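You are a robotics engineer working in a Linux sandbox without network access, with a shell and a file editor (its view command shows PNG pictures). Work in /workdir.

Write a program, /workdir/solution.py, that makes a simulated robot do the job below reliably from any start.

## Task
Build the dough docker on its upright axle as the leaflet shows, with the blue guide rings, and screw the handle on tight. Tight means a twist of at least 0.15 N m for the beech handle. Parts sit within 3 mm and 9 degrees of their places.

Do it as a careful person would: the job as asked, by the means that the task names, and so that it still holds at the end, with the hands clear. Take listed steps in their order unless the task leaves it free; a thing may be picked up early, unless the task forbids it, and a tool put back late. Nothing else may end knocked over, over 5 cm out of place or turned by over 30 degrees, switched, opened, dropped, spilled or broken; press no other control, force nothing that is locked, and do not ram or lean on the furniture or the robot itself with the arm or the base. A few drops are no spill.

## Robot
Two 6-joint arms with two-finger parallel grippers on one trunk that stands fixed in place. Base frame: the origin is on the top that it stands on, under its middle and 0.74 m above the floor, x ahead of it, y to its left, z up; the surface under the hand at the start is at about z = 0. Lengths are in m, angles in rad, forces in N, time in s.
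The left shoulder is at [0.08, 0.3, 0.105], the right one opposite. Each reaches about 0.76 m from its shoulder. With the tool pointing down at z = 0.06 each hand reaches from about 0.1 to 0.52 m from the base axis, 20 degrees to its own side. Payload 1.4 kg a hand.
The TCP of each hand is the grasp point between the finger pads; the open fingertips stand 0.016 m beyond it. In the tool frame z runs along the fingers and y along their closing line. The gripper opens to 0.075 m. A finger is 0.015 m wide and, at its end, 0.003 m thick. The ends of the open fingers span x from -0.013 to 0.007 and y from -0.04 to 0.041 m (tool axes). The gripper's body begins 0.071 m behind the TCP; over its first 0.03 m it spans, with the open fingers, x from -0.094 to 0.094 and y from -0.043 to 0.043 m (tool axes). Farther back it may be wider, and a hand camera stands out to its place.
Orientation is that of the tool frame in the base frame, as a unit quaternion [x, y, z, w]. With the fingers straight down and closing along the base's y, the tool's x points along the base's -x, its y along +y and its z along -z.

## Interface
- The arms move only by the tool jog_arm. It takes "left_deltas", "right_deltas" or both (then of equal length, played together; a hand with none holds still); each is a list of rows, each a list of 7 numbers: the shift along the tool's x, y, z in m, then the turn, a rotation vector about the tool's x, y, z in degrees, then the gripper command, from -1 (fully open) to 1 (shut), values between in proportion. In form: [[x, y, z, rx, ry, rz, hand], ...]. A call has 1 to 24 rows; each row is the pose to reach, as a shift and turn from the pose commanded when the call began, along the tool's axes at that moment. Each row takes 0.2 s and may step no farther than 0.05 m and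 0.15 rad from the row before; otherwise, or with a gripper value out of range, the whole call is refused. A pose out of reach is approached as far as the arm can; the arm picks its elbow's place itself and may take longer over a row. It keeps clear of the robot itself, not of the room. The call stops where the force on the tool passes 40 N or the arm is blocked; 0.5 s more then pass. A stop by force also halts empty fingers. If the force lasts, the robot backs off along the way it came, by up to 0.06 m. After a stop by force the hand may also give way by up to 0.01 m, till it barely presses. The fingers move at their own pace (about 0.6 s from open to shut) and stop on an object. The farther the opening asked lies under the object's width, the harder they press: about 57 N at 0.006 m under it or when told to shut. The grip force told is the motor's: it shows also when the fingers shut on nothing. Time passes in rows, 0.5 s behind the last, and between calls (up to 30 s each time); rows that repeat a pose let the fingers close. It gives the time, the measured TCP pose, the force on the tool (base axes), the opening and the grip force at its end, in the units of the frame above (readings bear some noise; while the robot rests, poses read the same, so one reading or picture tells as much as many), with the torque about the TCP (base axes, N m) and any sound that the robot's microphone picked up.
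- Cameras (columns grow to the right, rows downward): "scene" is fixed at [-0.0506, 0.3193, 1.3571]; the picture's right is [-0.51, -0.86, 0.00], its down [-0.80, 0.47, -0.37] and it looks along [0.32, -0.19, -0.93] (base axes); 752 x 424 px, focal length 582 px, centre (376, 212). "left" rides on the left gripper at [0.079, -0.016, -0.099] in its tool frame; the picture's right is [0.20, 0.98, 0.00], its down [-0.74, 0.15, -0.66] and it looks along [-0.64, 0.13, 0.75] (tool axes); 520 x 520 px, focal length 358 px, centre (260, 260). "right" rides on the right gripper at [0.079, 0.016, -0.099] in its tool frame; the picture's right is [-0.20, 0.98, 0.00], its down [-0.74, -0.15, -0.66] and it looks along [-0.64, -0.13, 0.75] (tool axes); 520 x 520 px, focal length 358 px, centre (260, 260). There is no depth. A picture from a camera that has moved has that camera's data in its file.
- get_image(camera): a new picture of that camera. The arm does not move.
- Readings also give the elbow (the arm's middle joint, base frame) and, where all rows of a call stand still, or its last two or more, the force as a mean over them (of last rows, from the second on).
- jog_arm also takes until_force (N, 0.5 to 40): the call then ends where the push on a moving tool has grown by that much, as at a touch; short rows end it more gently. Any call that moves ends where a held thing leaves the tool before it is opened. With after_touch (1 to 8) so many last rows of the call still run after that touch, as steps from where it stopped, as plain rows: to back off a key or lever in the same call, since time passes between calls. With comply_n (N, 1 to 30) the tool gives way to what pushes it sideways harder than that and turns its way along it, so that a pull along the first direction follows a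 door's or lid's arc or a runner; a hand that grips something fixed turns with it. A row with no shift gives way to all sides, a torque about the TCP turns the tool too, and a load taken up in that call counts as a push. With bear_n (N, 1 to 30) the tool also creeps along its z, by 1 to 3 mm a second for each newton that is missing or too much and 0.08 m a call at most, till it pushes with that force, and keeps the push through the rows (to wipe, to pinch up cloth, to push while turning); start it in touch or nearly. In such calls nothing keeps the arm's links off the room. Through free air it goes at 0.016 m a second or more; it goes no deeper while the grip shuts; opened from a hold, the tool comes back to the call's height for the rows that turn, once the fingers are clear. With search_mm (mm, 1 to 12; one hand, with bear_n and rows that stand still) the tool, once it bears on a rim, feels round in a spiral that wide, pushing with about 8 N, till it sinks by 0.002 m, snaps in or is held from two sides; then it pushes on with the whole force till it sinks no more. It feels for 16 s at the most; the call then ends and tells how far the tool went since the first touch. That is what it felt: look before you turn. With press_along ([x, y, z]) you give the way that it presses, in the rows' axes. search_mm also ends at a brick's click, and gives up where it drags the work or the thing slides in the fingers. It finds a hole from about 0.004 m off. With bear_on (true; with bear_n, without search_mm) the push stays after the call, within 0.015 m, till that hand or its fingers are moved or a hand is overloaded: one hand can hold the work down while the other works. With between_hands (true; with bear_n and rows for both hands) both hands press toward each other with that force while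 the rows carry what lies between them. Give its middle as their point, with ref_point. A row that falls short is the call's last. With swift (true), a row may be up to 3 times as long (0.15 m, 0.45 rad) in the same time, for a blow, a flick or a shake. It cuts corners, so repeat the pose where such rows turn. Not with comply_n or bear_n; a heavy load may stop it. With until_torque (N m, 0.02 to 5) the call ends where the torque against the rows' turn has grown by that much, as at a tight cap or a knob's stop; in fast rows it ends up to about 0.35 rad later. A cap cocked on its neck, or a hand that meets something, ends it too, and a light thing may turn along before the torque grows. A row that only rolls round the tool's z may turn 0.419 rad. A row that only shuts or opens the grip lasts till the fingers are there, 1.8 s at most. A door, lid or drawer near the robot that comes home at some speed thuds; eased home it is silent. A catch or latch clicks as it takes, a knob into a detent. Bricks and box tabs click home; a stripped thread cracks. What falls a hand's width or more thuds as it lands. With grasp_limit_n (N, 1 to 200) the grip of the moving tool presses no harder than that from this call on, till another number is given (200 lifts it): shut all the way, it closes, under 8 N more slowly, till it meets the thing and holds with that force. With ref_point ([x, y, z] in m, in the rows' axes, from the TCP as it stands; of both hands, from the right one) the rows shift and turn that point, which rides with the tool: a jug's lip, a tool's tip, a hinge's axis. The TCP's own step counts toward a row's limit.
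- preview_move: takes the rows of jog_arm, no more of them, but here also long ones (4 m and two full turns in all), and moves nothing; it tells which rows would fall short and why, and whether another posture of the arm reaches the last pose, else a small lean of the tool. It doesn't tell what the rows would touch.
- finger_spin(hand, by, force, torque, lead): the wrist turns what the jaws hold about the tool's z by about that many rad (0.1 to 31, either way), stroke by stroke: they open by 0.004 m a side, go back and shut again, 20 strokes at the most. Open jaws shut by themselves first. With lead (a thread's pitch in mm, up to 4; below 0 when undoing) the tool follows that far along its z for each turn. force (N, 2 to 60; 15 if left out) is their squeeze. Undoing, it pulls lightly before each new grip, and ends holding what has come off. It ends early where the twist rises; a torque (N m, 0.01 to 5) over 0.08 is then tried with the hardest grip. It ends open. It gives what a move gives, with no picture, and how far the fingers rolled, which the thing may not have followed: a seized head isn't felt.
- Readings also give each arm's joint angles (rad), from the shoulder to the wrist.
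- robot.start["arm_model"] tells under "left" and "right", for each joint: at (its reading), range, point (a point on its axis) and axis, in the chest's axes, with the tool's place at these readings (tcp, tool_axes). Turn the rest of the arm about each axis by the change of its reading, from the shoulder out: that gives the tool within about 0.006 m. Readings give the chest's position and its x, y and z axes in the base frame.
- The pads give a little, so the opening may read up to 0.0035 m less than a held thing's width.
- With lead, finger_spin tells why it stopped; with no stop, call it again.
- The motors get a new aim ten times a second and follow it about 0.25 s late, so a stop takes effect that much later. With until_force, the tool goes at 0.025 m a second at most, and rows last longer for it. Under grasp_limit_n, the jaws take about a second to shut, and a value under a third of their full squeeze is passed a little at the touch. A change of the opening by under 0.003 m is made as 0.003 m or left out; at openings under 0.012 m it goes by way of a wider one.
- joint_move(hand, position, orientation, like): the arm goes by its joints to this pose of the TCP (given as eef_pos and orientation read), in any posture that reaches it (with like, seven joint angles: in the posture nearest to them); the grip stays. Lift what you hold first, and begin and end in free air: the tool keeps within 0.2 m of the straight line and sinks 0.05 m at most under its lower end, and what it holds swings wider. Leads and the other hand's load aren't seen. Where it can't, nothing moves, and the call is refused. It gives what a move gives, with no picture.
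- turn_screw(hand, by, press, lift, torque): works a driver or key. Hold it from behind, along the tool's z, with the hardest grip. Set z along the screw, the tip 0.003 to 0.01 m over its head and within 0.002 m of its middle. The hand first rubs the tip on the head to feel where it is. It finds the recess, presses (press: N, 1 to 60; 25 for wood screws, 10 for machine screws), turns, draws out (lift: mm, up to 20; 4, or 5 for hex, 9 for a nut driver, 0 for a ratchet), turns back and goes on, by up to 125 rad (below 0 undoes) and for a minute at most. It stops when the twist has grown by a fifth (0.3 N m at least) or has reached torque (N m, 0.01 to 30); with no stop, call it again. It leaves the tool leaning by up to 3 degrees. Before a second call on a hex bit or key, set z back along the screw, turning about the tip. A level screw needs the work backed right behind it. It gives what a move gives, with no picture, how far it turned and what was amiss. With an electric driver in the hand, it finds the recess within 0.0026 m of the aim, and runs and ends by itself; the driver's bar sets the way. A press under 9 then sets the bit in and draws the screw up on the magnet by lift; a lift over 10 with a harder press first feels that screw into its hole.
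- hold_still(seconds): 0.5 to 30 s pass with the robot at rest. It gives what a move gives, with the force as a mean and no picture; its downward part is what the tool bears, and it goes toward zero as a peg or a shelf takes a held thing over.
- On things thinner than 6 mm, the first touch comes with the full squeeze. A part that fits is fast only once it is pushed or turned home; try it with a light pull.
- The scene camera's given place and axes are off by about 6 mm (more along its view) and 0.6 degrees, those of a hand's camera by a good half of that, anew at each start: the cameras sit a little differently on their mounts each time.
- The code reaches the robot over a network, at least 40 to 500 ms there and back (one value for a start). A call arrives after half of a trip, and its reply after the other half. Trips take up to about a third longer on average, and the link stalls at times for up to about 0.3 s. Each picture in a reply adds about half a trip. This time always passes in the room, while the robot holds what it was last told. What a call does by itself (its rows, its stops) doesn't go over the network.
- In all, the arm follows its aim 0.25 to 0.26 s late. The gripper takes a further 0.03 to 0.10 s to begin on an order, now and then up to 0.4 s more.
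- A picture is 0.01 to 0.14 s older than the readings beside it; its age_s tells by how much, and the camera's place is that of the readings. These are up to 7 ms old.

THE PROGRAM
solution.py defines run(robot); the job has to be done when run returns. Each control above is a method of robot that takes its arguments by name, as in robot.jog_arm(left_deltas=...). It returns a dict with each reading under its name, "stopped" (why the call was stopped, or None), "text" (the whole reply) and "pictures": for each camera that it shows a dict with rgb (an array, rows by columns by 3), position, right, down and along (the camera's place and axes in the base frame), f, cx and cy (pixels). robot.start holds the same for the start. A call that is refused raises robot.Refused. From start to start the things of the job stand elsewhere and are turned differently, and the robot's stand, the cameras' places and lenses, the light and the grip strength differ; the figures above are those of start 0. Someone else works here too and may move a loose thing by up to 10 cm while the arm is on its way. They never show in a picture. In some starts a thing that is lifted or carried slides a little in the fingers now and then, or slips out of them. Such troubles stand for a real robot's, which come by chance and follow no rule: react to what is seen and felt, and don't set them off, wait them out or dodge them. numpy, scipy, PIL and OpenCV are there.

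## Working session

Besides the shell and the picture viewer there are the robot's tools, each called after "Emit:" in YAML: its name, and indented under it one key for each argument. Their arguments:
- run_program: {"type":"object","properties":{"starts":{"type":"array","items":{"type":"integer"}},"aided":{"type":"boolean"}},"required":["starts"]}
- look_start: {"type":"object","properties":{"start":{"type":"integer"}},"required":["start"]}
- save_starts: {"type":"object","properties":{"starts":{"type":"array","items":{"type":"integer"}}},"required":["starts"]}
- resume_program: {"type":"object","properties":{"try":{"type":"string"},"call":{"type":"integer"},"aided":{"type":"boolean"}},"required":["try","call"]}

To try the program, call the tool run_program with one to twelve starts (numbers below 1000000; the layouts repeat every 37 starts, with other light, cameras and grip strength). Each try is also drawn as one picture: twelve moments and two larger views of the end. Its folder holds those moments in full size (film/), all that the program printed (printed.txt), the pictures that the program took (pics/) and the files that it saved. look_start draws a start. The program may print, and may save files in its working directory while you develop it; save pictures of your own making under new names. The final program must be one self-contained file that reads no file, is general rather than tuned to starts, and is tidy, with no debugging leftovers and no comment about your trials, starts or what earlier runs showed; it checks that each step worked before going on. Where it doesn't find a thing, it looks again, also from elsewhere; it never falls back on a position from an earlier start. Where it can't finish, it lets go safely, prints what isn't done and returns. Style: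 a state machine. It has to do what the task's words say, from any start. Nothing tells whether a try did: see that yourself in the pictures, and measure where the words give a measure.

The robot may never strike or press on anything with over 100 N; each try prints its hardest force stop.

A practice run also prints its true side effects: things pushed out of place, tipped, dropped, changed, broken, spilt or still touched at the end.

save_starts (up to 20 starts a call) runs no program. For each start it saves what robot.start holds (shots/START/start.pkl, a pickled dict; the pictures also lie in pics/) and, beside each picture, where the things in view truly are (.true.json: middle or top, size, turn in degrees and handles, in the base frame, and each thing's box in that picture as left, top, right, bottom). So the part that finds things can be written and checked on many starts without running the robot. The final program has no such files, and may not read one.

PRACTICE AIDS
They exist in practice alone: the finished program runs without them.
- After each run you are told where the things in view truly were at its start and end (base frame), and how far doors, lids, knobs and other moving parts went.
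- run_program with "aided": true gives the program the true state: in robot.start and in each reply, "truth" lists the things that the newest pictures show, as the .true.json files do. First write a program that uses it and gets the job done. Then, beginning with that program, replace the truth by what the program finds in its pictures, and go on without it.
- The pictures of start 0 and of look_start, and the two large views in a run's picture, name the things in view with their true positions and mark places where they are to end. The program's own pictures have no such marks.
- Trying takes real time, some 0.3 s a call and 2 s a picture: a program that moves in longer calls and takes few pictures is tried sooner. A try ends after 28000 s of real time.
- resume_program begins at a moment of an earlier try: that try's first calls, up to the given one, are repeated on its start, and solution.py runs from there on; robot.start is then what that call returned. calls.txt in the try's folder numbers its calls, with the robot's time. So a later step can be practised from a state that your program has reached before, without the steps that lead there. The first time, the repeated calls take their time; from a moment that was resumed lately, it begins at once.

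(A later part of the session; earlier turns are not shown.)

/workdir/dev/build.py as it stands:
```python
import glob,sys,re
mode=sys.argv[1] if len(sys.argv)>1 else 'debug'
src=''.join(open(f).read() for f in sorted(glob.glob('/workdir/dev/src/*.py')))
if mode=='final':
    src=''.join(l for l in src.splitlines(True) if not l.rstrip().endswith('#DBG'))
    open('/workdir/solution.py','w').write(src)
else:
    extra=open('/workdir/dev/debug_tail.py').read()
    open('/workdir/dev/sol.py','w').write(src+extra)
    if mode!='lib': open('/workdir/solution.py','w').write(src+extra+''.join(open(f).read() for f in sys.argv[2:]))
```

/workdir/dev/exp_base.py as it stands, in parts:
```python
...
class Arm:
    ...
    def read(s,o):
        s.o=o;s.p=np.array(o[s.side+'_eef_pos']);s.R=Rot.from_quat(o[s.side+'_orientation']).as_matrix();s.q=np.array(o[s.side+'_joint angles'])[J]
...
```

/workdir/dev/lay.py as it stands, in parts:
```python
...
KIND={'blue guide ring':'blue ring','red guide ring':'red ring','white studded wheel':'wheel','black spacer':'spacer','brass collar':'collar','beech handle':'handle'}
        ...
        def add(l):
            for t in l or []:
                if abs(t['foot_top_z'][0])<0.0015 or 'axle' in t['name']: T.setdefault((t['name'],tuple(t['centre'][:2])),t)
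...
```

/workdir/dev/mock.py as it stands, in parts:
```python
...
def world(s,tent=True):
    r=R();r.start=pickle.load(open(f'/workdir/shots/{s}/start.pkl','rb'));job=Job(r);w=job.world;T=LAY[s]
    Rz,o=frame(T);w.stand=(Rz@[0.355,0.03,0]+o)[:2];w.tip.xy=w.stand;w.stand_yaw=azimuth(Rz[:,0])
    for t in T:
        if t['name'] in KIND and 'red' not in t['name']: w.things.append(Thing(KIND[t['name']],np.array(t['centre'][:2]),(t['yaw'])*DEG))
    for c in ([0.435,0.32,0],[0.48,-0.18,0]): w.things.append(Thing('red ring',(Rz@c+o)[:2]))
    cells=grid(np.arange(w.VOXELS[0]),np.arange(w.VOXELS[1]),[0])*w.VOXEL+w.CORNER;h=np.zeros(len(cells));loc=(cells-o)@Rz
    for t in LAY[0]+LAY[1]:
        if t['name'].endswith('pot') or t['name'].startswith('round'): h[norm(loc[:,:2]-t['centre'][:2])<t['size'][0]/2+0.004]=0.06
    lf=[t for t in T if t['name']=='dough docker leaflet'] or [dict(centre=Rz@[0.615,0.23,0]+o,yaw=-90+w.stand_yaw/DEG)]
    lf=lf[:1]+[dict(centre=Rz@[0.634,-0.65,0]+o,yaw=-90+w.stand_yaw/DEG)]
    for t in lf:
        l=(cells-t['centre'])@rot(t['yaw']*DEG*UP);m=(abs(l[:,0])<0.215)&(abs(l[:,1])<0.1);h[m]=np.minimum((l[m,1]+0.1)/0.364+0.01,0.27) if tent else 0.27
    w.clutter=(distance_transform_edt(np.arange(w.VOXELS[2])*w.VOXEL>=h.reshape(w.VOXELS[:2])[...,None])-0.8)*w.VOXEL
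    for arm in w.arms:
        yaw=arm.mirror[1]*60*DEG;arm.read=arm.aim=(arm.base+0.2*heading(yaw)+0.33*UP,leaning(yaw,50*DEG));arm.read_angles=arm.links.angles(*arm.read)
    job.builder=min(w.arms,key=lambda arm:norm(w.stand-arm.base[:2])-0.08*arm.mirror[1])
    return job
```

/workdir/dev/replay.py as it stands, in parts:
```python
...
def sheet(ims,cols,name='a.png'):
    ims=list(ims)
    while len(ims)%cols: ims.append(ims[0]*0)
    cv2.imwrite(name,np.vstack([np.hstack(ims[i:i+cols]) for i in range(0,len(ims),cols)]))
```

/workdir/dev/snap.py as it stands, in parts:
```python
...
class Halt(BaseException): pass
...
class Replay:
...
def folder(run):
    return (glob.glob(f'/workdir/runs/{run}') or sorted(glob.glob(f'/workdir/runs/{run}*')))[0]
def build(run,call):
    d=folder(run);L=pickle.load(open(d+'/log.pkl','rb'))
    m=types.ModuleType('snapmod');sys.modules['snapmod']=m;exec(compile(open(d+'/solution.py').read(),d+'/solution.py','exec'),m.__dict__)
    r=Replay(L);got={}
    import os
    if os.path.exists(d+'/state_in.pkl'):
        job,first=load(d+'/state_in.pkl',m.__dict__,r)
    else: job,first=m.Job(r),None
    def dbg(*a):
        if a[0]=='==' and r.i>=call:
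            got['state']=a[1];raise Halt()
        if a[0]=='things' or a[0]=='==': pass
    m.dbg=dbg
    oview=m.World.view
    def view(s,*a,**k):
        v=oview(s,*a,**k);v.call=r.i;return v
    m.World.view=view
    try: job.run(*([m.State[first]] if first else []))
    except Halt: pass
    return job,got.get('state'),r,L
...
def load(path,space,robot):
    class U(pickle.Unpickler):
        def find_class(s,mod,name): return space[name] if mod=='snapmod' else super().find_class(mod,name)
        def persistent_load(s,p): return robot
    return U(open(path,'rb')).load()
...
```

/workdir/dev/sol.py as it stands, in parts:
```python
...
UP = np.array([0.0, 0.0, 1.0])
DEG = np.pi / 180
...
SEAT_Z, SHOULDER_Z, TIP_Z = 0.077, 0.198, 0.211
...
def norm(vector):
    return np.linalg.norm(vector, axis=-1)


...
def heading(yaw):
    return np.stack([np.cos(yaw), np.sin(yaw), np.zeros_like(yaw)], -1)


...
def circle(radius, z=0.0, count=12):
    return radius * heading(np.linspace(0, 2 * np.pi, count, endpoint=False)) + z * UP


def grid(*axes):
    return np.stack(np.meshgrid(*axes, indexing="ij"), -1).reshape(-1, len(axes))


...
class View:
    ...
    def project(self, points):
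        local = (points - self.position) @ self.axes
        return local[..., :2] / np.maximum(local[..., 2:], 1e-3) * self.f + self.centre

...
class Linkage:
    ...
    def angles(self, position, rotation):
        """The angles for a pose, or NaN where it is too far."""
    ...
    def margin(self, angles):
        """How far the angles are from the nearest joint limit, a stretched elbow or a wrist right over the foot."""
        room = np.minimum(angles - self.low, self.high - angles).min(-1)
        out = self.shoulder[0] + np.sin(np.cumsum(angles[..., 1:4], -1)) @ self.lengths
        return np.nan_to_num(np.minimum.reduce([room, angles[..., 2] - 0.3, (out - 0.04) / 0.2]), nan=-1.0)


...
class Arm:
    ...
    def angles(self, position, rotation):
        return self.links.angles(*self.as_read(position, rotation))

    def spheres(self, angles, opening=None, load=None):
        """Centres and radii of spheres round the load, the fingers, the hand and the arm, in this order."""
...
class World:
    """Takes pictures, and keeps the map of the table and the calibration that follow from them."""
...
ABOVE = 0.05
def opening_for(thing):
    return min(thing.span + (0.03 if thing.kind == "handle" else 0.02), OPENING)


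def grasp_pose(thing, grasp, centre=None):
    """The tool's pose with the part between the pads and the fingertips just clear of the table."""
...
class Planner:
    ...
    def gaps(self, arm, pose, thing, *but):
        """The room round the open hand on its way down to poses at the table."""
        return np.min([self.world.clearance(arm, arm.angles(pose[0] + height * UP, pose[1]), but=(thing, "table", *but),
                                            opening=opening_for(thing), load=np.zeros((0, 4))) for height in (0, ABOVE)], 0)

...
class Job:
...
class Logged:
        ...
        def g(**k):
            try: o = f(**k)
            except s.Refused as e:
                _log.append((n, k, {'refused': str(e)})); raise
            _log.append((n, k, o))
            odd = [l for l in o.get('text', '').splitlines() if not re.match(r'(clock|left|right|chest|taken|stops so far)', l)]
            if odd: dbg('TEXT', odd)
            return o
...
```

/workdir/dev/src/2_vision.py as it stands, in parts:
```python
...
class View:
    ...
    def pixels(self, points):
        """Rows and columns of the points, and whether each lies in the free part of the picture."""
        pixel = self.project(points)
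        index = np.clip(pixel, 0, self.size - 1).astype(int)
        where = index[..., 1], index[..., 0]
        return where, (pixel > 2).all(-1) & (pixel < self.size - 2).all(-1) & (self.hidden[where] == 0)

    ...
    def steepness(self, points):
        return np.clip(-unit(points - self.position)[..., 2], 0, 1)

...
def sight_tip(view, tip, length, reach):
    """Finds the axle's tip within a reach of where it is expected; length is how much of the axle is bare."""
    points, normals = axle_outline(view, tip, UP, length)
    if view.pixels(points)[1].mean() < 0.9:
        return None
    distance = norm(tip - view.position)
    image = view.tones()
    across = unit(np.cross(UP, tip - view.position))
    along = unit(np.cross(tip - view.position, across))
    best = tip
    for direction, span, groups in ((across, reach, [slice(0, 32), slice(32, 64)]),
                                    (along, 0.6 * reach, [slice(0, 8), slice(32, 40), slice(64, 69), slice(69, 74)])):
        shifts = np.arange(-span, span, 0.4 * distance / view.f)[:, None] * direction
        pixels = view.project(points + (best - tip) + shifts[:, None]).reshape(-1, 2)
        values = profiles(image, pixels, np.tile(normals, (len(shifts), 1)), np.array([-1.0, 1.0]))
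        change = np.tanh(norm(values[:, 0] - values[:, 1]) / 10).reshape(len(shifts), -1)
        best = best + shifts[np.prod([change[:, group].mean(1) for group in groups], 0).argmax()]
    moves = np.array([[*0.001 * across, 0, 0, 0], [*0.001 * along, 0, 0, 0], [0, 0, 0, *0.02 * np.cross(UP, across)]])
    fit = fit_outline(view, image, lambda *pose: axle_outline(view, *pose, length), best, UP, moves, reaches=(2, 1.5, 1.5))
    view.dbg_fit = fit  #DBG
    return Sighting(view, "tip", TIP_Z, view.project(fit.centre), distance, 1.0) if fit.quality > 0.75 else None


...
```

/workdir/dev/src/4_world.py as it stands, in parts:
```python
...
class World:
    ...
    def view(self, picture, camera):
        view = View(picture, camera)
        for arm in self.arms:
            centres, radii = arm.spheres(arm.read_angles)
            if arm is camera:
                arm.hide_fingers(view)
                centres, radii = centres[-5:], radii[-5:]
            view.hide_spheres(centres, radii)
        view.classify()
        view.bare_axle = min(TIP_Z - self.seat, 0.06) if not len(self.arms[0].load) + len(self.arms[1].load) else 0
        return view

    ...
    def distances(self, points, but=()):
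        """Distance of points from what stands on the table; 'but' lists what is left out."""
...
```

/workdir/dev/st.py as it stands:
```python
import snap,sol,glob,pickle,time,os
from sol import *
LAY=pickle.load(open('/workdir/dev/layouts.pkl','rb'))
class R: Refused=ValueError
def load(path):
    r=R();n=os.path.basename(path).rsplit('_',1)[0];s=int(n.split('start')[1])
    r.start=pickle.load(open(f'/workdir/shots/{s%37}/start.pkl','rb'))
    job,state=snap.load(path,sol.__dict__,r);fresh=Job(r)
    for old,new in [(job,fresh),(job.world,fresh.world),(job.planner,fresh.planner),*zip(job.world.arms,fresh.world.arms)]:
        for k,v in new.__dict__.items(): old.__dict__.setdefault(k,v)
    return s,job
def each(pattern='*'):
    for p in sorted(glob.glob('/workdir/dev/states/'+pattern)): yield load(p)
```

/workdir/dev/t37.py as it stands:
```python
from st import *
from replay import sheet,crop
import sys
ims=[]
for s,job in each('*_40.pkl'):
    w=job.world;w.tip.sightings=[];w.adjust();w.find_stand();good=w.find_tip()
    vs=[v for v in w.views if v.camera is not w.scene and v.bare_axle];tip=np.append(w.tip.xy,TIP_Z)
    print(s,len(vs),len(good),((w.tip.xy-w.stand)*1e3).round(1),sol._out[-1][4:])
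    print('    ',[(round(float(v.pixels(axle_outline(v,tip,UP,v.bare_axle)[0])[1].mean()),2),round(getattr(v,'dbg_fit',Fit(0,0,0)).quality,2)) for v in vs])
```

View /workdir/dev/a.png

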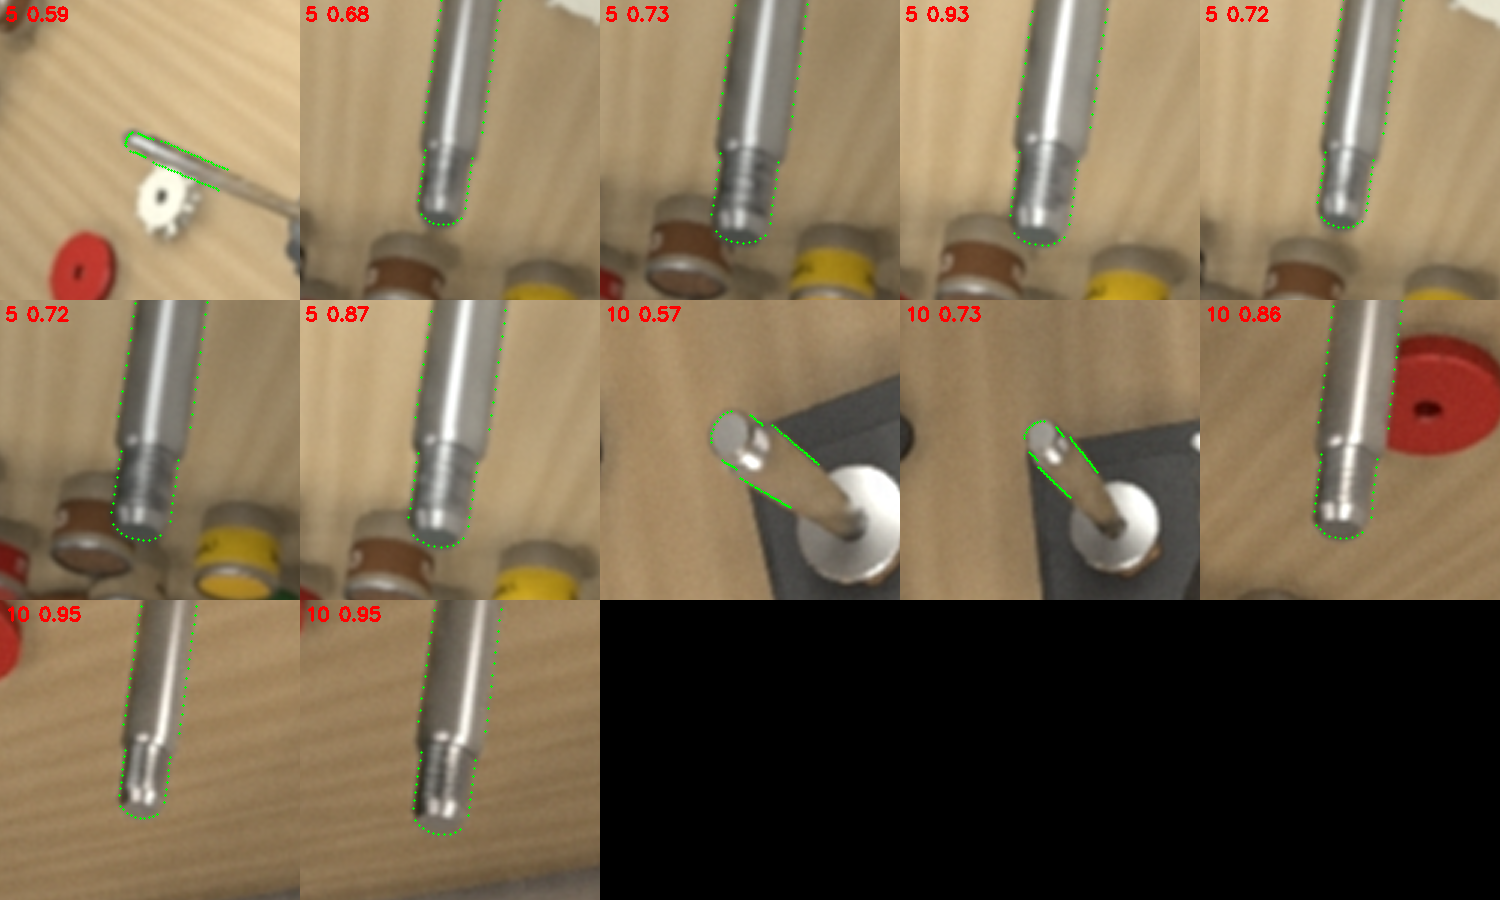

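```bash
cd /workdir/dev && python - <<'E'
s=open('src/2_vision.py').read()
s=s.replace('''    if view.pixels(points)[1].mean() < 0.9:
        return None
    distance = norm(tip - view.position)
''','''    if view.pixels(points)[1].mean() < 0.85 or view.steepness(tip) > 0.85:
        return None
    distance = norm(tip - view.position)
''')
s=s.replace('''    moves = np.array([[*0.001 * across, 0, 0, 0], [*0.001 * along, 0, 0, 0], [0, 0, 0, *0.02 * np.cross(UP, across)]])
''','''    moves = np.array([[*0.001 * across, 0, 0, 0], [*0.001 * along, 0, 0, 0], [*0.02 * (tip - view.position), 0, 0, 0],
                      [0, 0, 0, *0.02 * np.cross(UP, across)]])
''')
s=s.replace("if fit.quality > 0.75 else None","if fit.quality > 0.65 else None")
open('src/2_vision.py','w').write(s)
s=open('src/4_world.py').read()
s=s.replace("min(TIP_Z - self.seat, 0.06)","min(TIP_Z - self.seat, 0.045)")
open('src/4_world.py','w').write(s)
s=open('mock.py').read()
old=s[s.index("    lf=[t for t in T if t['name']=='dough docker leaflet']"):s.index("    w.clutter=")]
new='''    lf=([t for t in T if t['name']=='dough docker leaflet'] or [dict(centre=Rz@[0.634,0.25,0]+o,yaw=-90+w.stand_yaw/DEG)])[0]
    y=(lf['yaw']+90)*DEG;w.leaflet=np.append((np.array(lf['centre'])-0.0965*heading(y))[:2],y)
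    l=(cells-(Rz@[0.634,-0.65,0]+o))@Rz;h[(abs(l[:,1])<0.215)&(abs(l[:,0])<0.1)]=0.27
'''
s=s.replace(old,new);open('mock.py','w').write(s)
E
python build.py lib; sed -i 's/    w=job.world;w.tip.sightings=\[\];/    for v in job.world.views: v.bare_axle=min(v.bare_axle,0.045)\n    w=job.world;w.tip.sightings=[];/' t37.py; python t37.py | grep -v '^ ' | cut -c1-220; (python t30.py $(seq 0 18) > /tmp/a.txt &  python t30.py $(seq 19 36) > /tmp/b.txt; wait); cat /tmp/a.txt /tmp/b.txt | cut -c1-230
```

```text
10 17 5 [0. 0.] tip [0.3557 0.0278] [[0.0, -0.4], [-0.1, 0.5], [-0.3, -0.2], [0.1, 0.3], [0.5, -0.2]]
15 14 4 [0. 0.] tip [0.3129 0.4307] [[0.2, 0.0], [-0.2, -0.2], [0.1, -0.2], [0.1, 0.3]]
1 13 7 [0. 0.] tip [0.3664 0.0289] [[-0.2, 0.3], [-0.8, 1.7], [-0.5, 0.1], [-0.5, -0.1], [0.1, -0.0], [1.5, -0.0], [-0.3, 0.5]]
21 17 4 [0. 0.] tip [0.3489 0.3844] [[-0.5, 0.9], [0.1, -0.7], [0.9, -0.4], [-1.1, -0.0]]
24 15 4 [0. 0.] tip [0.3498 0.4349] [[0.2, 0.4], [-0.3, 0.1], [-0.1, -0.2], [0.1, -0.1], [0.9, -4.1]]
28 15 4 [0. 0.] tip [0.3536 0.1286] [[0.0, -0.0], [0.0, 1.0], [0.6, -0.0], [-0.3, -0.7]]
2 11 0 [0. 0.] tip [0.2554 0.3818] []
32 15 6 [0. 0.] tip [ 0.3112 -0.0153] [[1.9, 2.1], [-0.9, -0.1], [-0.2, -0.4], [-0.0, -0.1], [0.4, 0.6], [-0.6, 1.0]]
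36 15 4 [0. 0.] tip [0.371  0.4276] [[-0.1, 2.8], [-0.4, 0.6], [-0.4, -0.1], [0.6, -0.1], [1.9, -4.5]]
3 15 4 [0. 0.] tip [0.3563 0.0306] [[1.3, -2.2], [0.1, 0.8], [0.5, -0.9], [-0.2, 0.2]]
5 15 6 [0. 0.] tip [ 0.383  -0.0863] [[0.2, 0.2], [1.0, 1.0], [-0.3, -0.3], [0.2, 0.4], [0.2, -0.6], [-1.0, -0.2]]
7 13 5 [0. 0.] tip [0.3594 0.0312] [[1.5, 1.4], [-0.1, 0.1], [0.0, 0.3], [-0.2, 0.0], [0.3, -0.1]]
0 1s r:spa(-5) r:han(-4,80)
1 1s l~han l:han(-6,80)
2 1s l:whe(-2) l:spa(-2) NONE wheel [([-0.107, -0.004], np.float64(0.12))] l:han(-6,90)
3 1s l:han(-4,100)
4 1s l:whe(-3) r:han(-6,80)
5 1s r:whe(-6) r:whe(-6) l:col(-2) r:han(-2,95)
6 1s r:han(-6,80)
7 1s NONE collar [([-0.224, 0.219], np.float64(0.09))] l:han(-3,110)
8 1s l:spa(-2) r:whe(-6) r:han(-6,80)
9 1s l:han(-4,110)
10 1s l:han(-6,80)
11 1s l:han(-1,60)
12 1s l:han(-4,65)
13 1s r:whe(-6) r~whe r:han(-4,85)
14 1s r~han l:han(-6,80)
15 1s NONE spacer [([0.061, -0.0], np.float64(0.33))] l:col(-2) l:han(2,65)
16 1s l:han(-4,75)
17 1s l:spa(-3) l~han l:han(-6,80)
18 1s l:han(-3,70)
19 1s NONE blue ring [([0.224, -0.019], np.float64(0.55))] l:han(-6,85)
20 1s l:han(-5,95)
21 1s l~whe l:han(-4,95)
22 1s r:spa(-6) r:whe(-6) r:col(-4) r:han(-6,80)
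23 1s l~whe l:han(-6,80)
24 1s l~spa l:han(-6,80)
25 1s r:col(-5) r:han(-5,100)
26 1s r:han(0,110)
27 1s r:whe(-6) l:han(-4,95)
28 1s l:han(-4,70)
29 1s l:han(-6,85)
30 1s l:han(-4,110)
31 1s l:col(-2) l:han(-0,90)
32 1s l~han l:han(-3,110)
33 1s r:whe(-6) r:col(-5) r:han(-6,90)
34 1s r:spa(-6) l:han(-5,105)
35 1s NONE spacer [([0.015, 0.066], np.float64(0.37))] l~han l:han(-6,80)
36 1s l:han(-3,100)
```

```bash
cd /workdir/dev && cat > t31.py <<'E'
from mock import *
import sys,time
G=grid(np.arange(0,360,4),[-45,-36,-30,-24,-15,-8,0,8,15,24,30,33,36,39,42,45],[0])*DEG
def best(job,t,arm):
    pose=grasp_pose(t,G);g=job.planner.gaps(arm,pose,t);k=g.argmax();return g[k],G[k]/DEG,pose[0][k],pose[1][k]
def why(w,arm,t,p,r):
    out=[]
    for h in (0,ABOVE):
        a=arm.angles(p+h*UP,r)[None];c,rad=arm.spheres(a,opening=opening_for(t),load=np.zeros((0,4)));c=c[0]
        base=('table','clutter','axle',*w.things)
        for name,but in (('fixed',base),('clutter',(base[0],*base[2:])),('axle',(*base[:2],*base[3:])),('things',(*base[:3],t))):
            d=w.distances(c[:-6],but)-rad[:-6];out.append((round(d.min()*1e3),name,int(d.argmin()),h))
    return min(out,key=lambda o:o[0]),round(arm.links.margin(a)[0],2)
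for s in [int(a) for a in sys.argv[1:]]:
    job=world(s)
    for i,t in enumerate(job.world.things):
        if t.kind in('red ring','handle'): continue
        res=[]
        for seat in (0.188,SEAT_Z):
            job.world.seat=seat;b=[best(job,t,a) for a in job.world.arms];k=int(b[1][0]>b[0][0])
            if not res and b[k][0]>0.005: break
            res.append(f"{'lr'[k]}{b[k][0]*1e3:.1f} {b[k][1][:2].round().astype(int).tolist()}"+(str(why(job.world,job.world.arms[k],t,*b[k][2:])) if -1<b[k][0]<0.006 else ''))
        if res: print(s,t.kind,t.xy.round(3),(t.xy-job.world.stand).round(3),' | '.join(res),flush=True)
E
(python t31.py $(seq 0 18) > /tmp/a.txt &  python t31.py $(seq 19 36) > /tmp/b.txt; wait); cat /tmp/a.txt /tmp/b.txt | sed 's/np.float64//g' | cut -c1-230
```

```text
2 wheel [0.148 0.376] [-0.107 -0.004] l-1.0 [232, -36]((-1, 'fixed', 11, 0), (0.11)) | l-1.0 [232, -36]((-1, 'fixed', 11, 0), (0.11))
15 spacer [0.366 0.43 ] [ 0.061 -0.   ] l0.2 [20, 0]((0, 'fixed', 0, 0), (0.36)) | l6.7 [4, 15]
19 blue ring [0.579 0.111] [ 0.224 -0.019] l-13.2 [192, -30]((-13, 'fixed', 1, 0), (0.1)) | l-13.2 [192, -30]((-13, 'fixed', 1, 0), (0.1))
35 spacer [0.37  0.496] [0.015 0.066] l2.4 [168, -24]((2, 'axle', 28, 0), (0.09)) | l6.5 [168, 15]
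```

```bash
cd /workdir/runs && python - <<'E'
import glob,re,numpy as np
rows=[]
for d in sorted(glob.glob('016*')):
    L=open(d+'/out.txt').read().splitlines()
    for i,l in enumerate(L):
        if ' shut ' in l and 'sink' in L[i-1]:
            m=np.array(re.findall(r'-?\d+\.\d*',L[i-1].split('[',2)[2]),float);w=float(l.split()[-1])
            rows.append((d[4:],m,w,'TROUBLE' in L[i+1]))
ok=np.array([r[1] for r in rows if not r[3]]);print(len(ok),np.percentile(abs(ok),[50,90,97,100],axis=0).round(1))
for r in rows:
    if r[3] or abs(r[1]).max()>2: print(r)
E
grep -h "in hand" 016_start1/out.txt | head -30; grep -h " fit " 016*/out.txt | awk '{print $NF}' | sort -n | head -12 | tr '\n' ' '
```

```text
86 [[ 0.4  0.4  0.6]
 [ 1.2  1.4  9. ]
 [ 1.7  5.1 12.3]
 [ 4.2  5.7 15. ]]
('start1', array([-0.2,  0.7, -4.5]), 0.0226, False)
('start15', array([ -0.2,  -1.4, -12.5]), 0.0391, False)
('start15', array([ 4.2,  1.7, -1.1]), 0.0525, False)
('start15', array([-0.9,  0.2, -2.4]), 0.0531, False)
('start2', array([ -0.1,  -0.2, -11.5]), 0.0, False)
('start2', array([ 0.4, -4.7, -8.5]), 0.0, False)
('start2', array([ 1.4, -5.7, -9.3]), 0.0, False)
('start2', array([ 1.4, -5.2, -8. ]), 0.0, False)
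('start2', array([ 1.9, -5. , -7.7]), 0.0, False)
('start2', array([  0.6,  -0.1, -12.2]), 0.0, False)
('start2', array([  1.5,  -3.4, -10.4]), 0.0, False)
('start2', array([  1.6,  -2.6, -11.8]), 0.0, False)
('start21', array([  0. ,   0.5, -13.2]), 0.0, False)
('start21', array([ -0.6,   5.5, -15. ]), 0.0, False)
('start28', array([ 0.5,  1.2, -4.5]), 0.0531, False)
('start3', array([ 0.5,  0.5, -9.3]), 0.04, False)
('start32', array([-0.6,  0.7, -2.6]), 0.0229, False)
('start32', array([-0.5,  0.6, -2.1]), 0.053, False)
('start32', array([ 0.1, -1. , -8.8]), 0.04, False)
[53]  in hand [ 5.4  0.  17. ] 32.9000 [ 5.8 -0.  16.7] 33.2000 0.8889
[59]  in hand [ 5.4  0.  17. ] 32.9000 [ 6.   0.  16.6] 33.2000 0.8750
[80]  in hand [ 8.   0.  15.5] 33.1000 [ 7.2  0.  16.3] 32.0000 0.7738
[86]  in hand [ 8.   0.  15.5] 33.1000 [ 7.8  0.  16.1] 33.0000 0.7619
[106]  in hand [10.   0.  20.1] 36.2000 [10.5 -0.  21.2] 35.6000 0.9306
[111]  in hand [10.   0.  20.1] 36.2000 [10.4 -0.  21.4] 35.8000 0.9167
[139]  in hand [ 5.5 -0.  16.8] 32.6000 [ 4.5  0.  18. ] 31.9000 0.6071
[144]  in hand [ 5.5 -0.  16.8] 32.6000 [ 4.1  0.  18.1] 30.6000 0.6786
[166]  in hand [ 6.7 -0.  17.9] 33.0000 [ 6.9 -0.  18.3] 32.8000 0.8472
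[173]  in hand [ 6.7 -0.  17.9] 33.0000 [ 6.9 -0.  18.4] 32.9000 0.8194
[194]  in hand [ 7.5 -0.  16.2] 32.9000 [ 6.3  0.  17.6] 32.2000 0.7024
[200]  in hand [ 7.5 -0.  16.2] 32.9000 [ 5.5  0.  18. ] 30.9000 0.6190
[222]  in hand [ 7.7 -0.  16.2] 41.8000 [ 7.4 -0.  17.2] 41.3000 0.7778
[228]  in hand [ 7.7 -0.  16.2] 41.8000 [ 7.6 -0.  16.9] 41.5000 0.8056
[249]  in hand [ 8.5  0.  16.7] 33.1000 [ 7.4  0.  17.5] 32.6000 0.7500
[255]  in hand [ 8.5  0.  16.7] 33.1000 [ 7.4  0.  17.9] 33.3000 0.6548
[276]  in hand [ 6.9  0.  18.1] 32.8000 [ 7.4 -0.  17.5] 33.4000 0.9583
[282]  in hand [ 6.9  0.  18.1] 32.8000 [ 7.7 -0.  17.1] 33.5000 0.9167
[303]  in hand [ 8.   0.  16.4] 44.7000 [ 6.6  0.  19.5] 45.3000 0.8056
[309]  in hand [ 8.   0.  16.4] 44.7000 [ 7.5 -0.  17.6] 43.9000 0.7500
[362]  in hand [ 35.7   0.  -19.5] 125.0000 [ 36.2   0.  -22.6] 126.2000 0.7738
[384]  in hand [42.6  0.  11.6] 79.7000 [38.6  0.  17.6] 76.3000 0.2619
[390]  in hand [42.6  0.  11.6] 79.7000 [35.4  0.  20.9] 69.9000 0.3095
0.0000 0.0000 0.0000 0.0000 0.0000 0.0000 0.0000 0.0000 0.0192 0.0714 0.5357 0.6071 
```

```bash
cd /workdir/dev && grep -E "gone|LOST" ../runs/016*/out.txt | sed 's#../runs/016_##; s#/out.txt##' | cut -c1-110 | head -50; cat > t39.py <<'E'
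from st import *
from lay import KIND
import sys
for s,job in each(sys.argv[1]):
    w=job.world;T=[t for t in LAY[s%37] if t['name'] in KIND];out=[];seen=set()
    for c in w.things:
        if not c.present or c.kind=='red ring': continue
        b=min([t for t in T if KIND[t['name']]==c.kind] or T,key=lambda t:norm(np.array(t['centre'][:2])-c.xy));d=norm(np.array(b['centre'][:2])-c.xy)
        if d>0.028 or id(b) in seen:
            o=min([t for t in w.things if t is not c and t.present],key=lambda t:norm(t.xy-c.xy))
            out.append(f"EXTRA {c.kind} n={len(c.sightings)} {['s' if x.view.camera is w.scene else round(x.distance,2) for x in c.sightings]} {c.xy.round(2)} next {o.kind}({len(o.sightings)}) {norm(o.xy-c.xy):.3f} stand {norm(c.xy-w.stand):.2f}")
        seen.add(id(b))
    out+=[f"MISSING {KIND[t['name']]} {t['centre']}" for t in T if id(t) not in seen and KIND[t['name']]!='red ring']
    print(s,'counts',sorted(len(c.sightings) for c in w.things if c.present),*out,sep='\n   ' if out else ' ')
E
python t39.py '*_8.pkl' | sed 's/np.float64//g'
```

```text
start1:[127] gone wheel [ 0.3815 -0.1107] False
start1:[127] LOST wheel [ 0.3815 -0.1107]
start1:[328] LOST handle [ 0.1921 -0.2204]
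start1:[341] LOST handle [ 0.1926 -0.2191]
start15:[32] gone blue ring [0.2857 0.5713] True
start15:[32] gone wheel [0.2181 0.6626] True
start15:[122] LOST wheel [0.2288 0.672 ]
start15:[187] LOST wheel [0.2101 0.3361]
start15:[287] gone red ring [0.3945 0.7204] False
start15:[287] gone spacer [0.3722 0.4301] False
start15:[289] gone red ring [0.3931 0.8043] True
start15:[289] gone spacer [0.3625 0.4574] True
start15:[289] gone collar [0.3107 0.3897] True
start15:[291] gone red ring [0.4362 0.2188] True
start15:[291] gone collar [0.3245 0.3672] False
start15:[293] gone handle [0.2697 0.1841] True
start2:[49] LOST blue ring [0.1117 0.128 ]
start2:[65] LOST blue ring [0.112  0.1278]
start2:[81] LOST blue ring [0.1287 0.132 ]
start2:[97] LOST blue ring [0.1222 0.115 ]
start2:[108] gone spacer [0.2376 0.6937] False
start2:[124] LOST blue ring [0.1476 0.0982]
start2:[177] LOST blue ring [0.315 0.499]
start2:[189] LOST blue ring [0.1667 0.0715]
start2:[194] gone spacer [0.3315 0.3867] True
start2:[198] LOST blue ring [0.3133 0.507 ]
start2:[214] LOST blue ring [0.1538 0.0645]
start21:[239] gone spacer [0.4026 0.2476] False
start21:[244] gone wheel [0.419 0.53 ] False
start21:[244] gone spacer [0.4299 0.5498] False
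start21:[244] LOST wheel [0.419 0.53 ]
start21:[266] gone wheel [0.4191 0.5301] False
start21:[266] gone spacer [0.4298 0.5498] False
start21:[266] LOST wheel [0.4191 0.5301]
start21:[314] LOST wheel [0.1091 0.4355]
start21:[326] gone wheel [0.4179 0.5289] False
start21:[326] gone spacer [0.4288 0.5487] False
start21:[326] LOST wheel [0.4179 0.5289]
start21:[353] LOST wheel [0.11   0.4321]
start24:[201] gone spacer [0.1982 0.331 ] False
start24:[201] LOST spacer [0.1982 0.331 ]
start24:[204] LOST spacer [0.5323 0.2981]
start24:[264] gone spacer [0.4563 0.8037] False
start24:[274] gone spacer [0.4694 0.8081] False
start28:[208] gone wheel [0.4134 0.1588] False
start28:[226] gone wheel [0.4135 0.1589] False
start28:[245] gone spacer [ 0.1377 -0.1562] False
start28:[258] LOST spacer [ 0.4955 -0.3017]
start28:[319] gone blue ring [0.4706 0.1139] False
start28:[319] LOST blue ring [0.4706 0.1139]
10 counts [0, 4, 4, 4, 5, 5, 5, 6, 6, 6, 6, 6, 7]
15
   counts
   [0, 1, 1, 1, 2, 3, 3, 3, 3, 5, 5, 5, 7, 7, 8]
   EXTRA collar n=2 ['s', 's'] [ 0.77 -0.17] next red ring(5) 0.517 stand 0.76
   EXTRA collar n=7 ['s', 's', (0.21), (0.33), (0.38), (0.39), (0.4)] [0.33 0.37] next spacer(8) 0.072 stand 0.06
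   EXTRA wheel n=1 [(0.55)] [0.23 0.67] next wheel(1) 0.019 stand 0.26
   EXTRA blue ring n=1 [(0.56)] [0.31 0.58] next blue ring(3) 0.022 stand 0.15
   MISSING wheel [0.159, 0.433, 0.007]
1
   counts
   [0, 1, 1, 1, 1, 1, 3, 3, 3, 4, 4, 4, 4, 4, 5, 6, 6, 6]
   EXTRA spacer n=1 ['s'] [-0.03 -0.01] next wheel(6) 0.223 stand 0.39
   EXTRA spacer n=6 ['s', (0.3), (0.33), (0.38), (0.4), (0.48)] [0.28 0.05] next wheel(6) 0.096 stand 0.08
   EXTRA collar n=1 ['s'] [ 0.48 -0.5 ] next spacer(4) 0.309 stand 0.55
   EXTRA spacer n=1 ['s'] [ 0.76 -0.13] next red ring(6) 0.275 stand 0.43
   EXTRA collar n=1 ['s'] [ 0.27 -0.78] next collar(1) 0.351 stand 0.82
   EXTRA collar n=1 ['s'] [ 0.81 -0.77] next collar(1) 0.425 stand 0.92
21
   counts
   [0, 1, 3, 3, 4, 4, 4, 4, 5, 5, 5, 6, 6]
   EXTRA spacer n=1 ['s'] [0.4  0.25] next wheel(3) 0.026 stand 0.14
   MISSING wheel [0.115, 0.432, 0.007]
24
   counts
   [0, 1, 2, 2, 2, 3, 3, 4, 4, 4, 4, 5, 5, 6, 6, 6]
   EXTRA spacer n=2 ['s', 's'] [0.2  0.33] next wheel(4) 0.026 stand 0.18
   EXTRA spacer n=3 ['s', 's', (0.33)] [0.19 0.45] next wheel(4) 0.091 stand 0.16
   EXTRA spacer n=2 ['s', 's'] [0.53 0.3 ] next wheel(6) 0.024 stand 0.23
   EXTRA spacer n=6 ['s', 's', (0.24), (0.34), (0.4), (0.48)] [0.43 0.35] next spacer(2) 0.111 stand 0.13
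   EXTRA spacer n=2 ['s', 's'] [0.41 0.57] next wheel(5) 0.024 stand 0.14
   EXTRA spacer n=1 [(0.44)] [0.43 0.47] next collar(5) 0.056 stand 0.09
28
   counts
   [0, 1, 2, 3, 3, 3, 3, 4, 4, 5, 5, 6, 6, 7]
   EXTRA collar n=2 ['s', 's'] [ 0.75 -0.55] next spacer(1) 0.364 stand 0.80
   EXTRA spacer n=1 ['s'] [ 0.49 -0.3 ] next wheel(4) 0.174 stand 0.46
   MISSING spacer [0.174, 0.42, 0.006]
2
   counts
   [0, 1, 1, 1, 1, 1, 1, 2, 2, 2, 3, 3, 3, 4, 5, 6]
   EXTRA spacer n=1 ['s'] [0.24 0.69] next red ring(1) 0.100 stand 0.32
   EXTRA collar n=1 ['s'] [ 0.65 -0.32] next collar(1) 0.219 stand 0.80
   EXTRA spacer n=1 ['s'] [0.04 0.31] next spacer(2) 0.151 stand 0.23
   EXTRA collar n=1 ['s'] [ 0.62 -0.54] next collar(1) 0.219 stand 0.98
   EXTRA spacer n=2 [(0.25), (0.38)] [0.12 0.47] next wheel(3) 0.092 stand 0.16
   MISSING wheel [0.148, 0.376, 0.007]
32 counts [0, 2, 3, 4, 4, 4, 4, 5, 5, 5, 6, 6, 7]
36
   counts
   [0, 1, 2, 2, 2, 3, 3, 3, 4, 4, 4, 4, 4, 4, 5, 7]
   EXTRA collar n=2 ['s', 's'] [ 0.76 -0.32] next collar(1) 0.214 stand 0.84
   EXTRA collar n=3 ['s', (0.27), (0.28)] [0.39 0.22] next wheel(3) 0.070 stand 0.20
   EXTRA collar n=1 ['s'] [ 0.74 -0.53] next collar(2) 0.214 stand 1.02
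3 counts [0, 3, 4, 5, 5, 5, 5, 5, 5, 6, 6, 7, 7]
5
   counts
   [0, 1, 2, 3, 3, 4, 4, 4, 6, 6, 6, 6, 6, 7, 9]
   EXTRA spacer n=1 ['s'] [0.33 0.53] next red ring(3) 0.359 stand 0.61
   EXTRA collar n=2 [(0.75), (0.81)] [ 0.75 -0.35] next red ring(6) 0.235 stand 0.45
7
   counts
   [0, 1, 1, 3, 3, 3, 4, 4, 4, 4, 5, 5, 6, 6, 7]
   EXTRA spacer n=1 ['s'] [ 0.77 -0.69] next collar(1) 0.054 stand 0.83
   EXTRA collar n=1 ['s'] [ 0.78 -0.74] next spacer(1) 0.054 stand 0.88
```

```bash
cd /workdir/dev && cat > t40.py <<'E'
import snap,sol,sys
from sol import *
from replay import sheet
ims=[]
for a in sys.argv[1:]:
    run,call=a.split(':');call=int(call)
    job,state,r,L=snap.build(run,call);w=job.world
    for v in [v for v in w.views if v.call==call-1]:
        im=np.ascontiguousarray(v.rgb[...,::-1].astype(np.uint8));m=np.dstack([v.colours['white'],v.colours['table'],v.colours['dark']])
        for t in w.things:
            p=v.project(t.centre)
            if abs(p).max()<2000: cv2.circle(im,tuple(p.astype(int).tolist()),4,(0,255,0) if t.present else (0,0,255),-1)
        cv2.putText(im,a,(5,500),0,0.7,(0,255,255),2)
        ims+=[cv2.resize(im,(380,380)),cv2.resize(m,(380,380))];print(a,v.camera.wood,[(s.kind,round(s.distance,2)) for s in v.sightings])
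sheet(ims,4)
E
rm -f a.png; python t40.py 016_start21:244 016_start28:208 016_start28:319 016_start1:127 016_start15:122 016_start15:289
```

```text
016_start21:244 [5.0705 0.357  0.0507] [('red ring', np.float64(0.28))]
016_start28:208 [4.7751 0.2967 0.0524] [('blue ring', np.float64(0.54)), ('red ring', np.float64(0.39)), ('wheel', np.float64(0.33))]
016_start28:319 [4.7456 0.2813 0.0473] []
016_start1:127 [4.8852 0.5    0.0373] [('red ring', np.float64(0.26)), ('wheel', np.float64(0.2))]
016_start15:122 [5.2406 0.4327 0.0393] [('wheel', np.float64(0.15))]
pick: the jaws missed the wheel
pick: the left arm has no free way
pick: the left arm has no free way
016_start15:289 [5.3477 0.4124 0.058 ] [('red ring', np.float64(0.76)), ('spacer', np.float64(0.52)), ('collar', np.float64(0.46))]
```

View /workdir/dev/a.png

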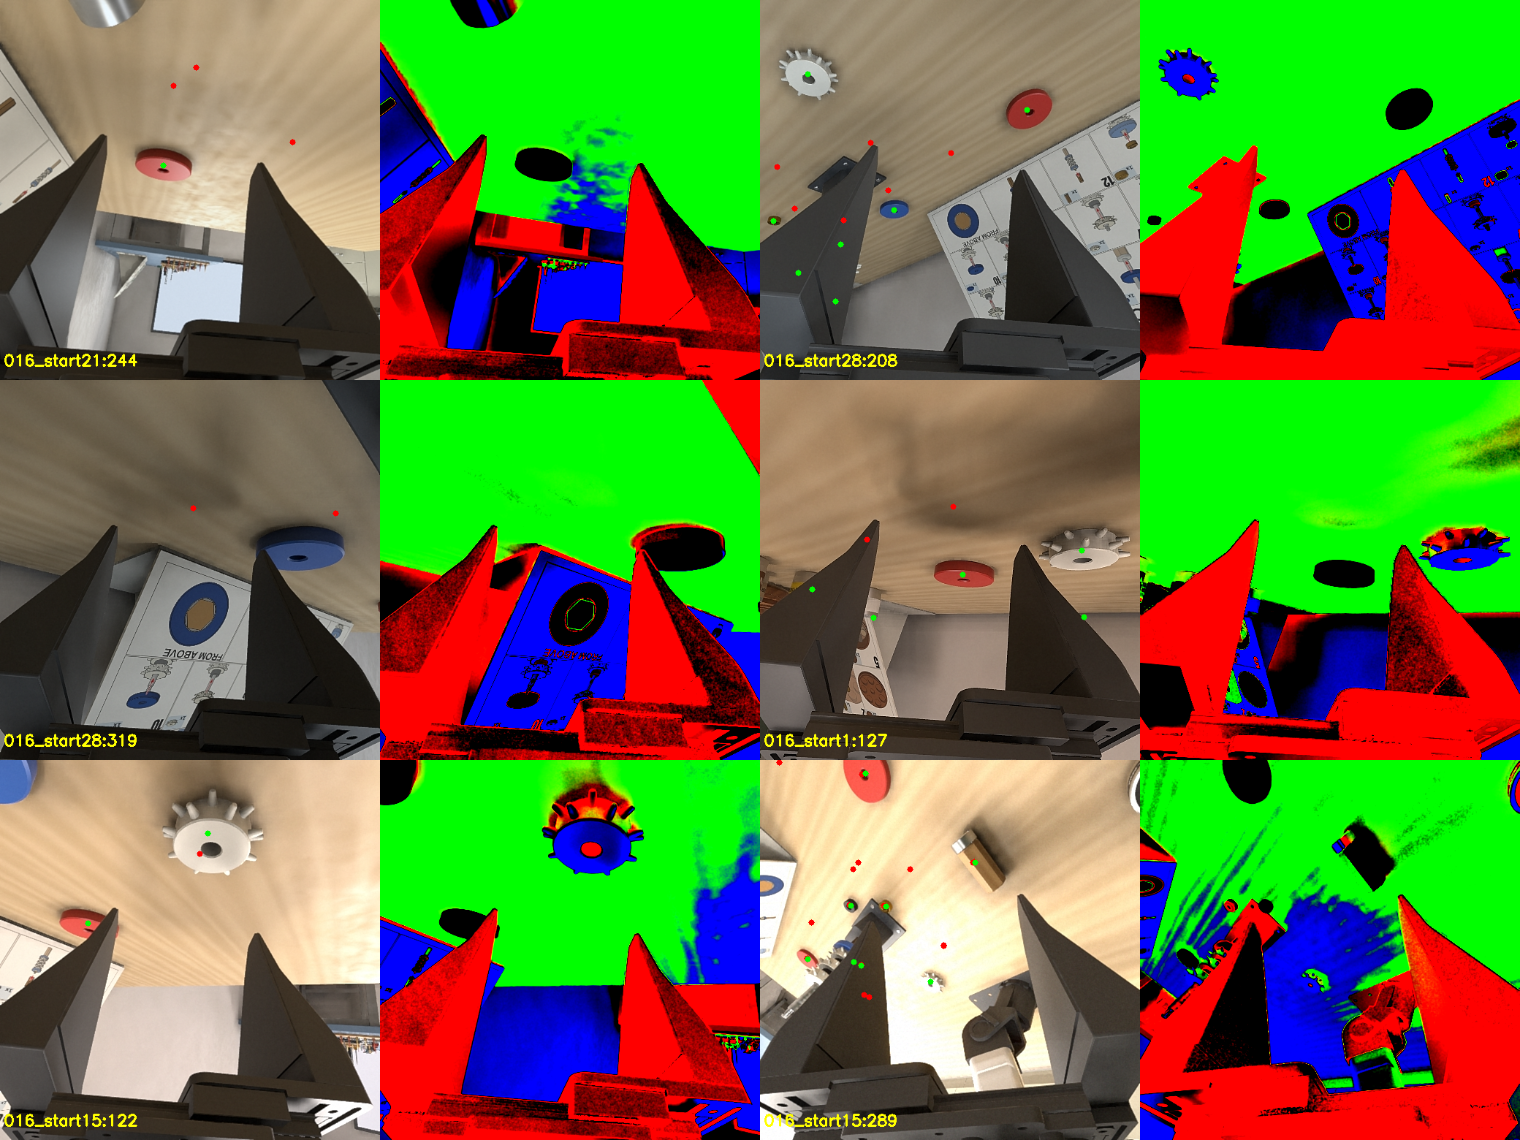

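```bash
cd /workdir/runs && python - <<'E'
import glob,re,numpy as np
np.set_printoptions(precision=1,suppress=True)
for d in sorted(glob.glob('016*')):
    prev=None;out=[]
    for l in open(d+'/out.txt'):
        if '== PICK' in l: prev=None;kind=l.split("['")[1].split("'")[0]
        if 'in hand' in l:
            v=np.array(re.findall(r'-?\d+\.\d*',l.split('in hand')[1]),float)
            if prev is not None:
                dlt=(v-prev)[[4,6,7]]
                if abs(dlt[:2]).max()>1.3 or abs(dlt[2])>2.5: out.append(f"{l.split()[0]}{kind} {dlt} q{prev[8]:.2f}/{v[8]:.2f}")
            prev=v
    print(d[4:],*out,sep='  ')
E
cd ../dev; cat > t41.py <<'E'
import snap,sol,sys,glob,os,re,pickle
from sol import *
# collects the pictures taken after each release on the axle
out=[]
for d in sorted(glob.glob('/workdir/runs/'+sys.argv[1])):
    calls=[int(l[1:l.index(']')]) for l in open(d+'/out.txt') if ' seat ' in l]
    if not calls: continue
    keep=[]
    import types
    L=pickle.load(open(d+'/log.pkl','rb'));m=types.ModuleType('snapmod');sys.modules['snapmod']=m;exec(open(d+'/solution.py').read(),m.__dict__)
    r=snap.Replay(L);job=m.Job(r);ov=m.World.view
    def view(s,*a,**k):
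        v=ov(s,*a,**k)
        if r.i+1 in calls:
            v.camera=None;out.append((os.path.basename(d),r.i,v,s.tip.xy.copy(),s.seat,list(job.todo)))
        if r.i>=max(calls): raise snap.Halt()
        return v
    m.World.view=view;m.print=lambda *a:None
    try: job.run()
    except snap.Halt: pass
    for o in out: o[2].__class__=sol.View
pickle.dump(out,open('seats.pkl','wb'));print(len(out))
E
time python t41.py '016*'
```

```text
start1  [309]collar [ 0.9 -1.9 -1.4] q0.81/0.75  [390]handle [-3.2  3.3 -6.4] q0.26/0.31
start10
start15  [82]wheel [ 3.6 -4.5  0.5] q0.63/0.44  [139]wheel [-1.1  0.7 -3.3] q0.69/0.58  [236]wheel [ 1.6 -2.7 -0.8] q0.63/0.55
start2
start21  [93]wheel [-0.7 -0.4 -4.6] q0.52/0.23  [147]wheel [ 0.9 -2.1 -1.2] q0.70/0.51  [200]wheel [-1.3  0.9 -3.6] q0.65/0.46
start24  [83]wheel [ 1.5 -2.2 -1.7] q0.68/0.39  [163]spacer [ 0.4 -2.6 -5.5] q0.68/0.82
start28  [84]wheel [-1.   1.3 -0.1] q0.77/0.46  [303]wheel [-1.9  1.6 -1.6] q0.77/0.55  [398]handle [ 2.7 -5.1  2.5] q0.55/0.57
start3
start32  [101]wheel [ 1.3 -1.8  0.9] q0.48/0.63
start36  [83]wheel [-0.1 -0.3 -3. ] q0.81/0.43  [136]wheel [ 4.7 -6.7 -1.9] q0.62/0.35  [330]handle [-0.9  1.4  0.3] q0.50/0.73
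start5
start7  [137]wheel [ 1.4 -0.9  0.4] q0.56/0.46  [190]wheel [ 1.4 -1.3  1.1] q0.70/0.38Traceback (most recent call last):
  File "/workdir/dev/t41.py", line 19, in <module>
    try: job.run()
         ~~~~~~~^^
  File "<string>", line 1168, in run
  File "<string>", line 1379, in lay
  File "<string>", line 971, in travel
  File "<string>", line 642, in follow
  File "<string>", line 624, in send
  File "/workdir/dev/snap.py", line 12, in g
    assert s.L[s.i][0]==n,(s.i,n,s.L[s.i][0])
           ^^^^^^^^^^^^^^
AssertionError: (162, 'jog_arm', 'get_image')

real	0m46.533s
user	0m55.097s
sys	0m1.419s
```

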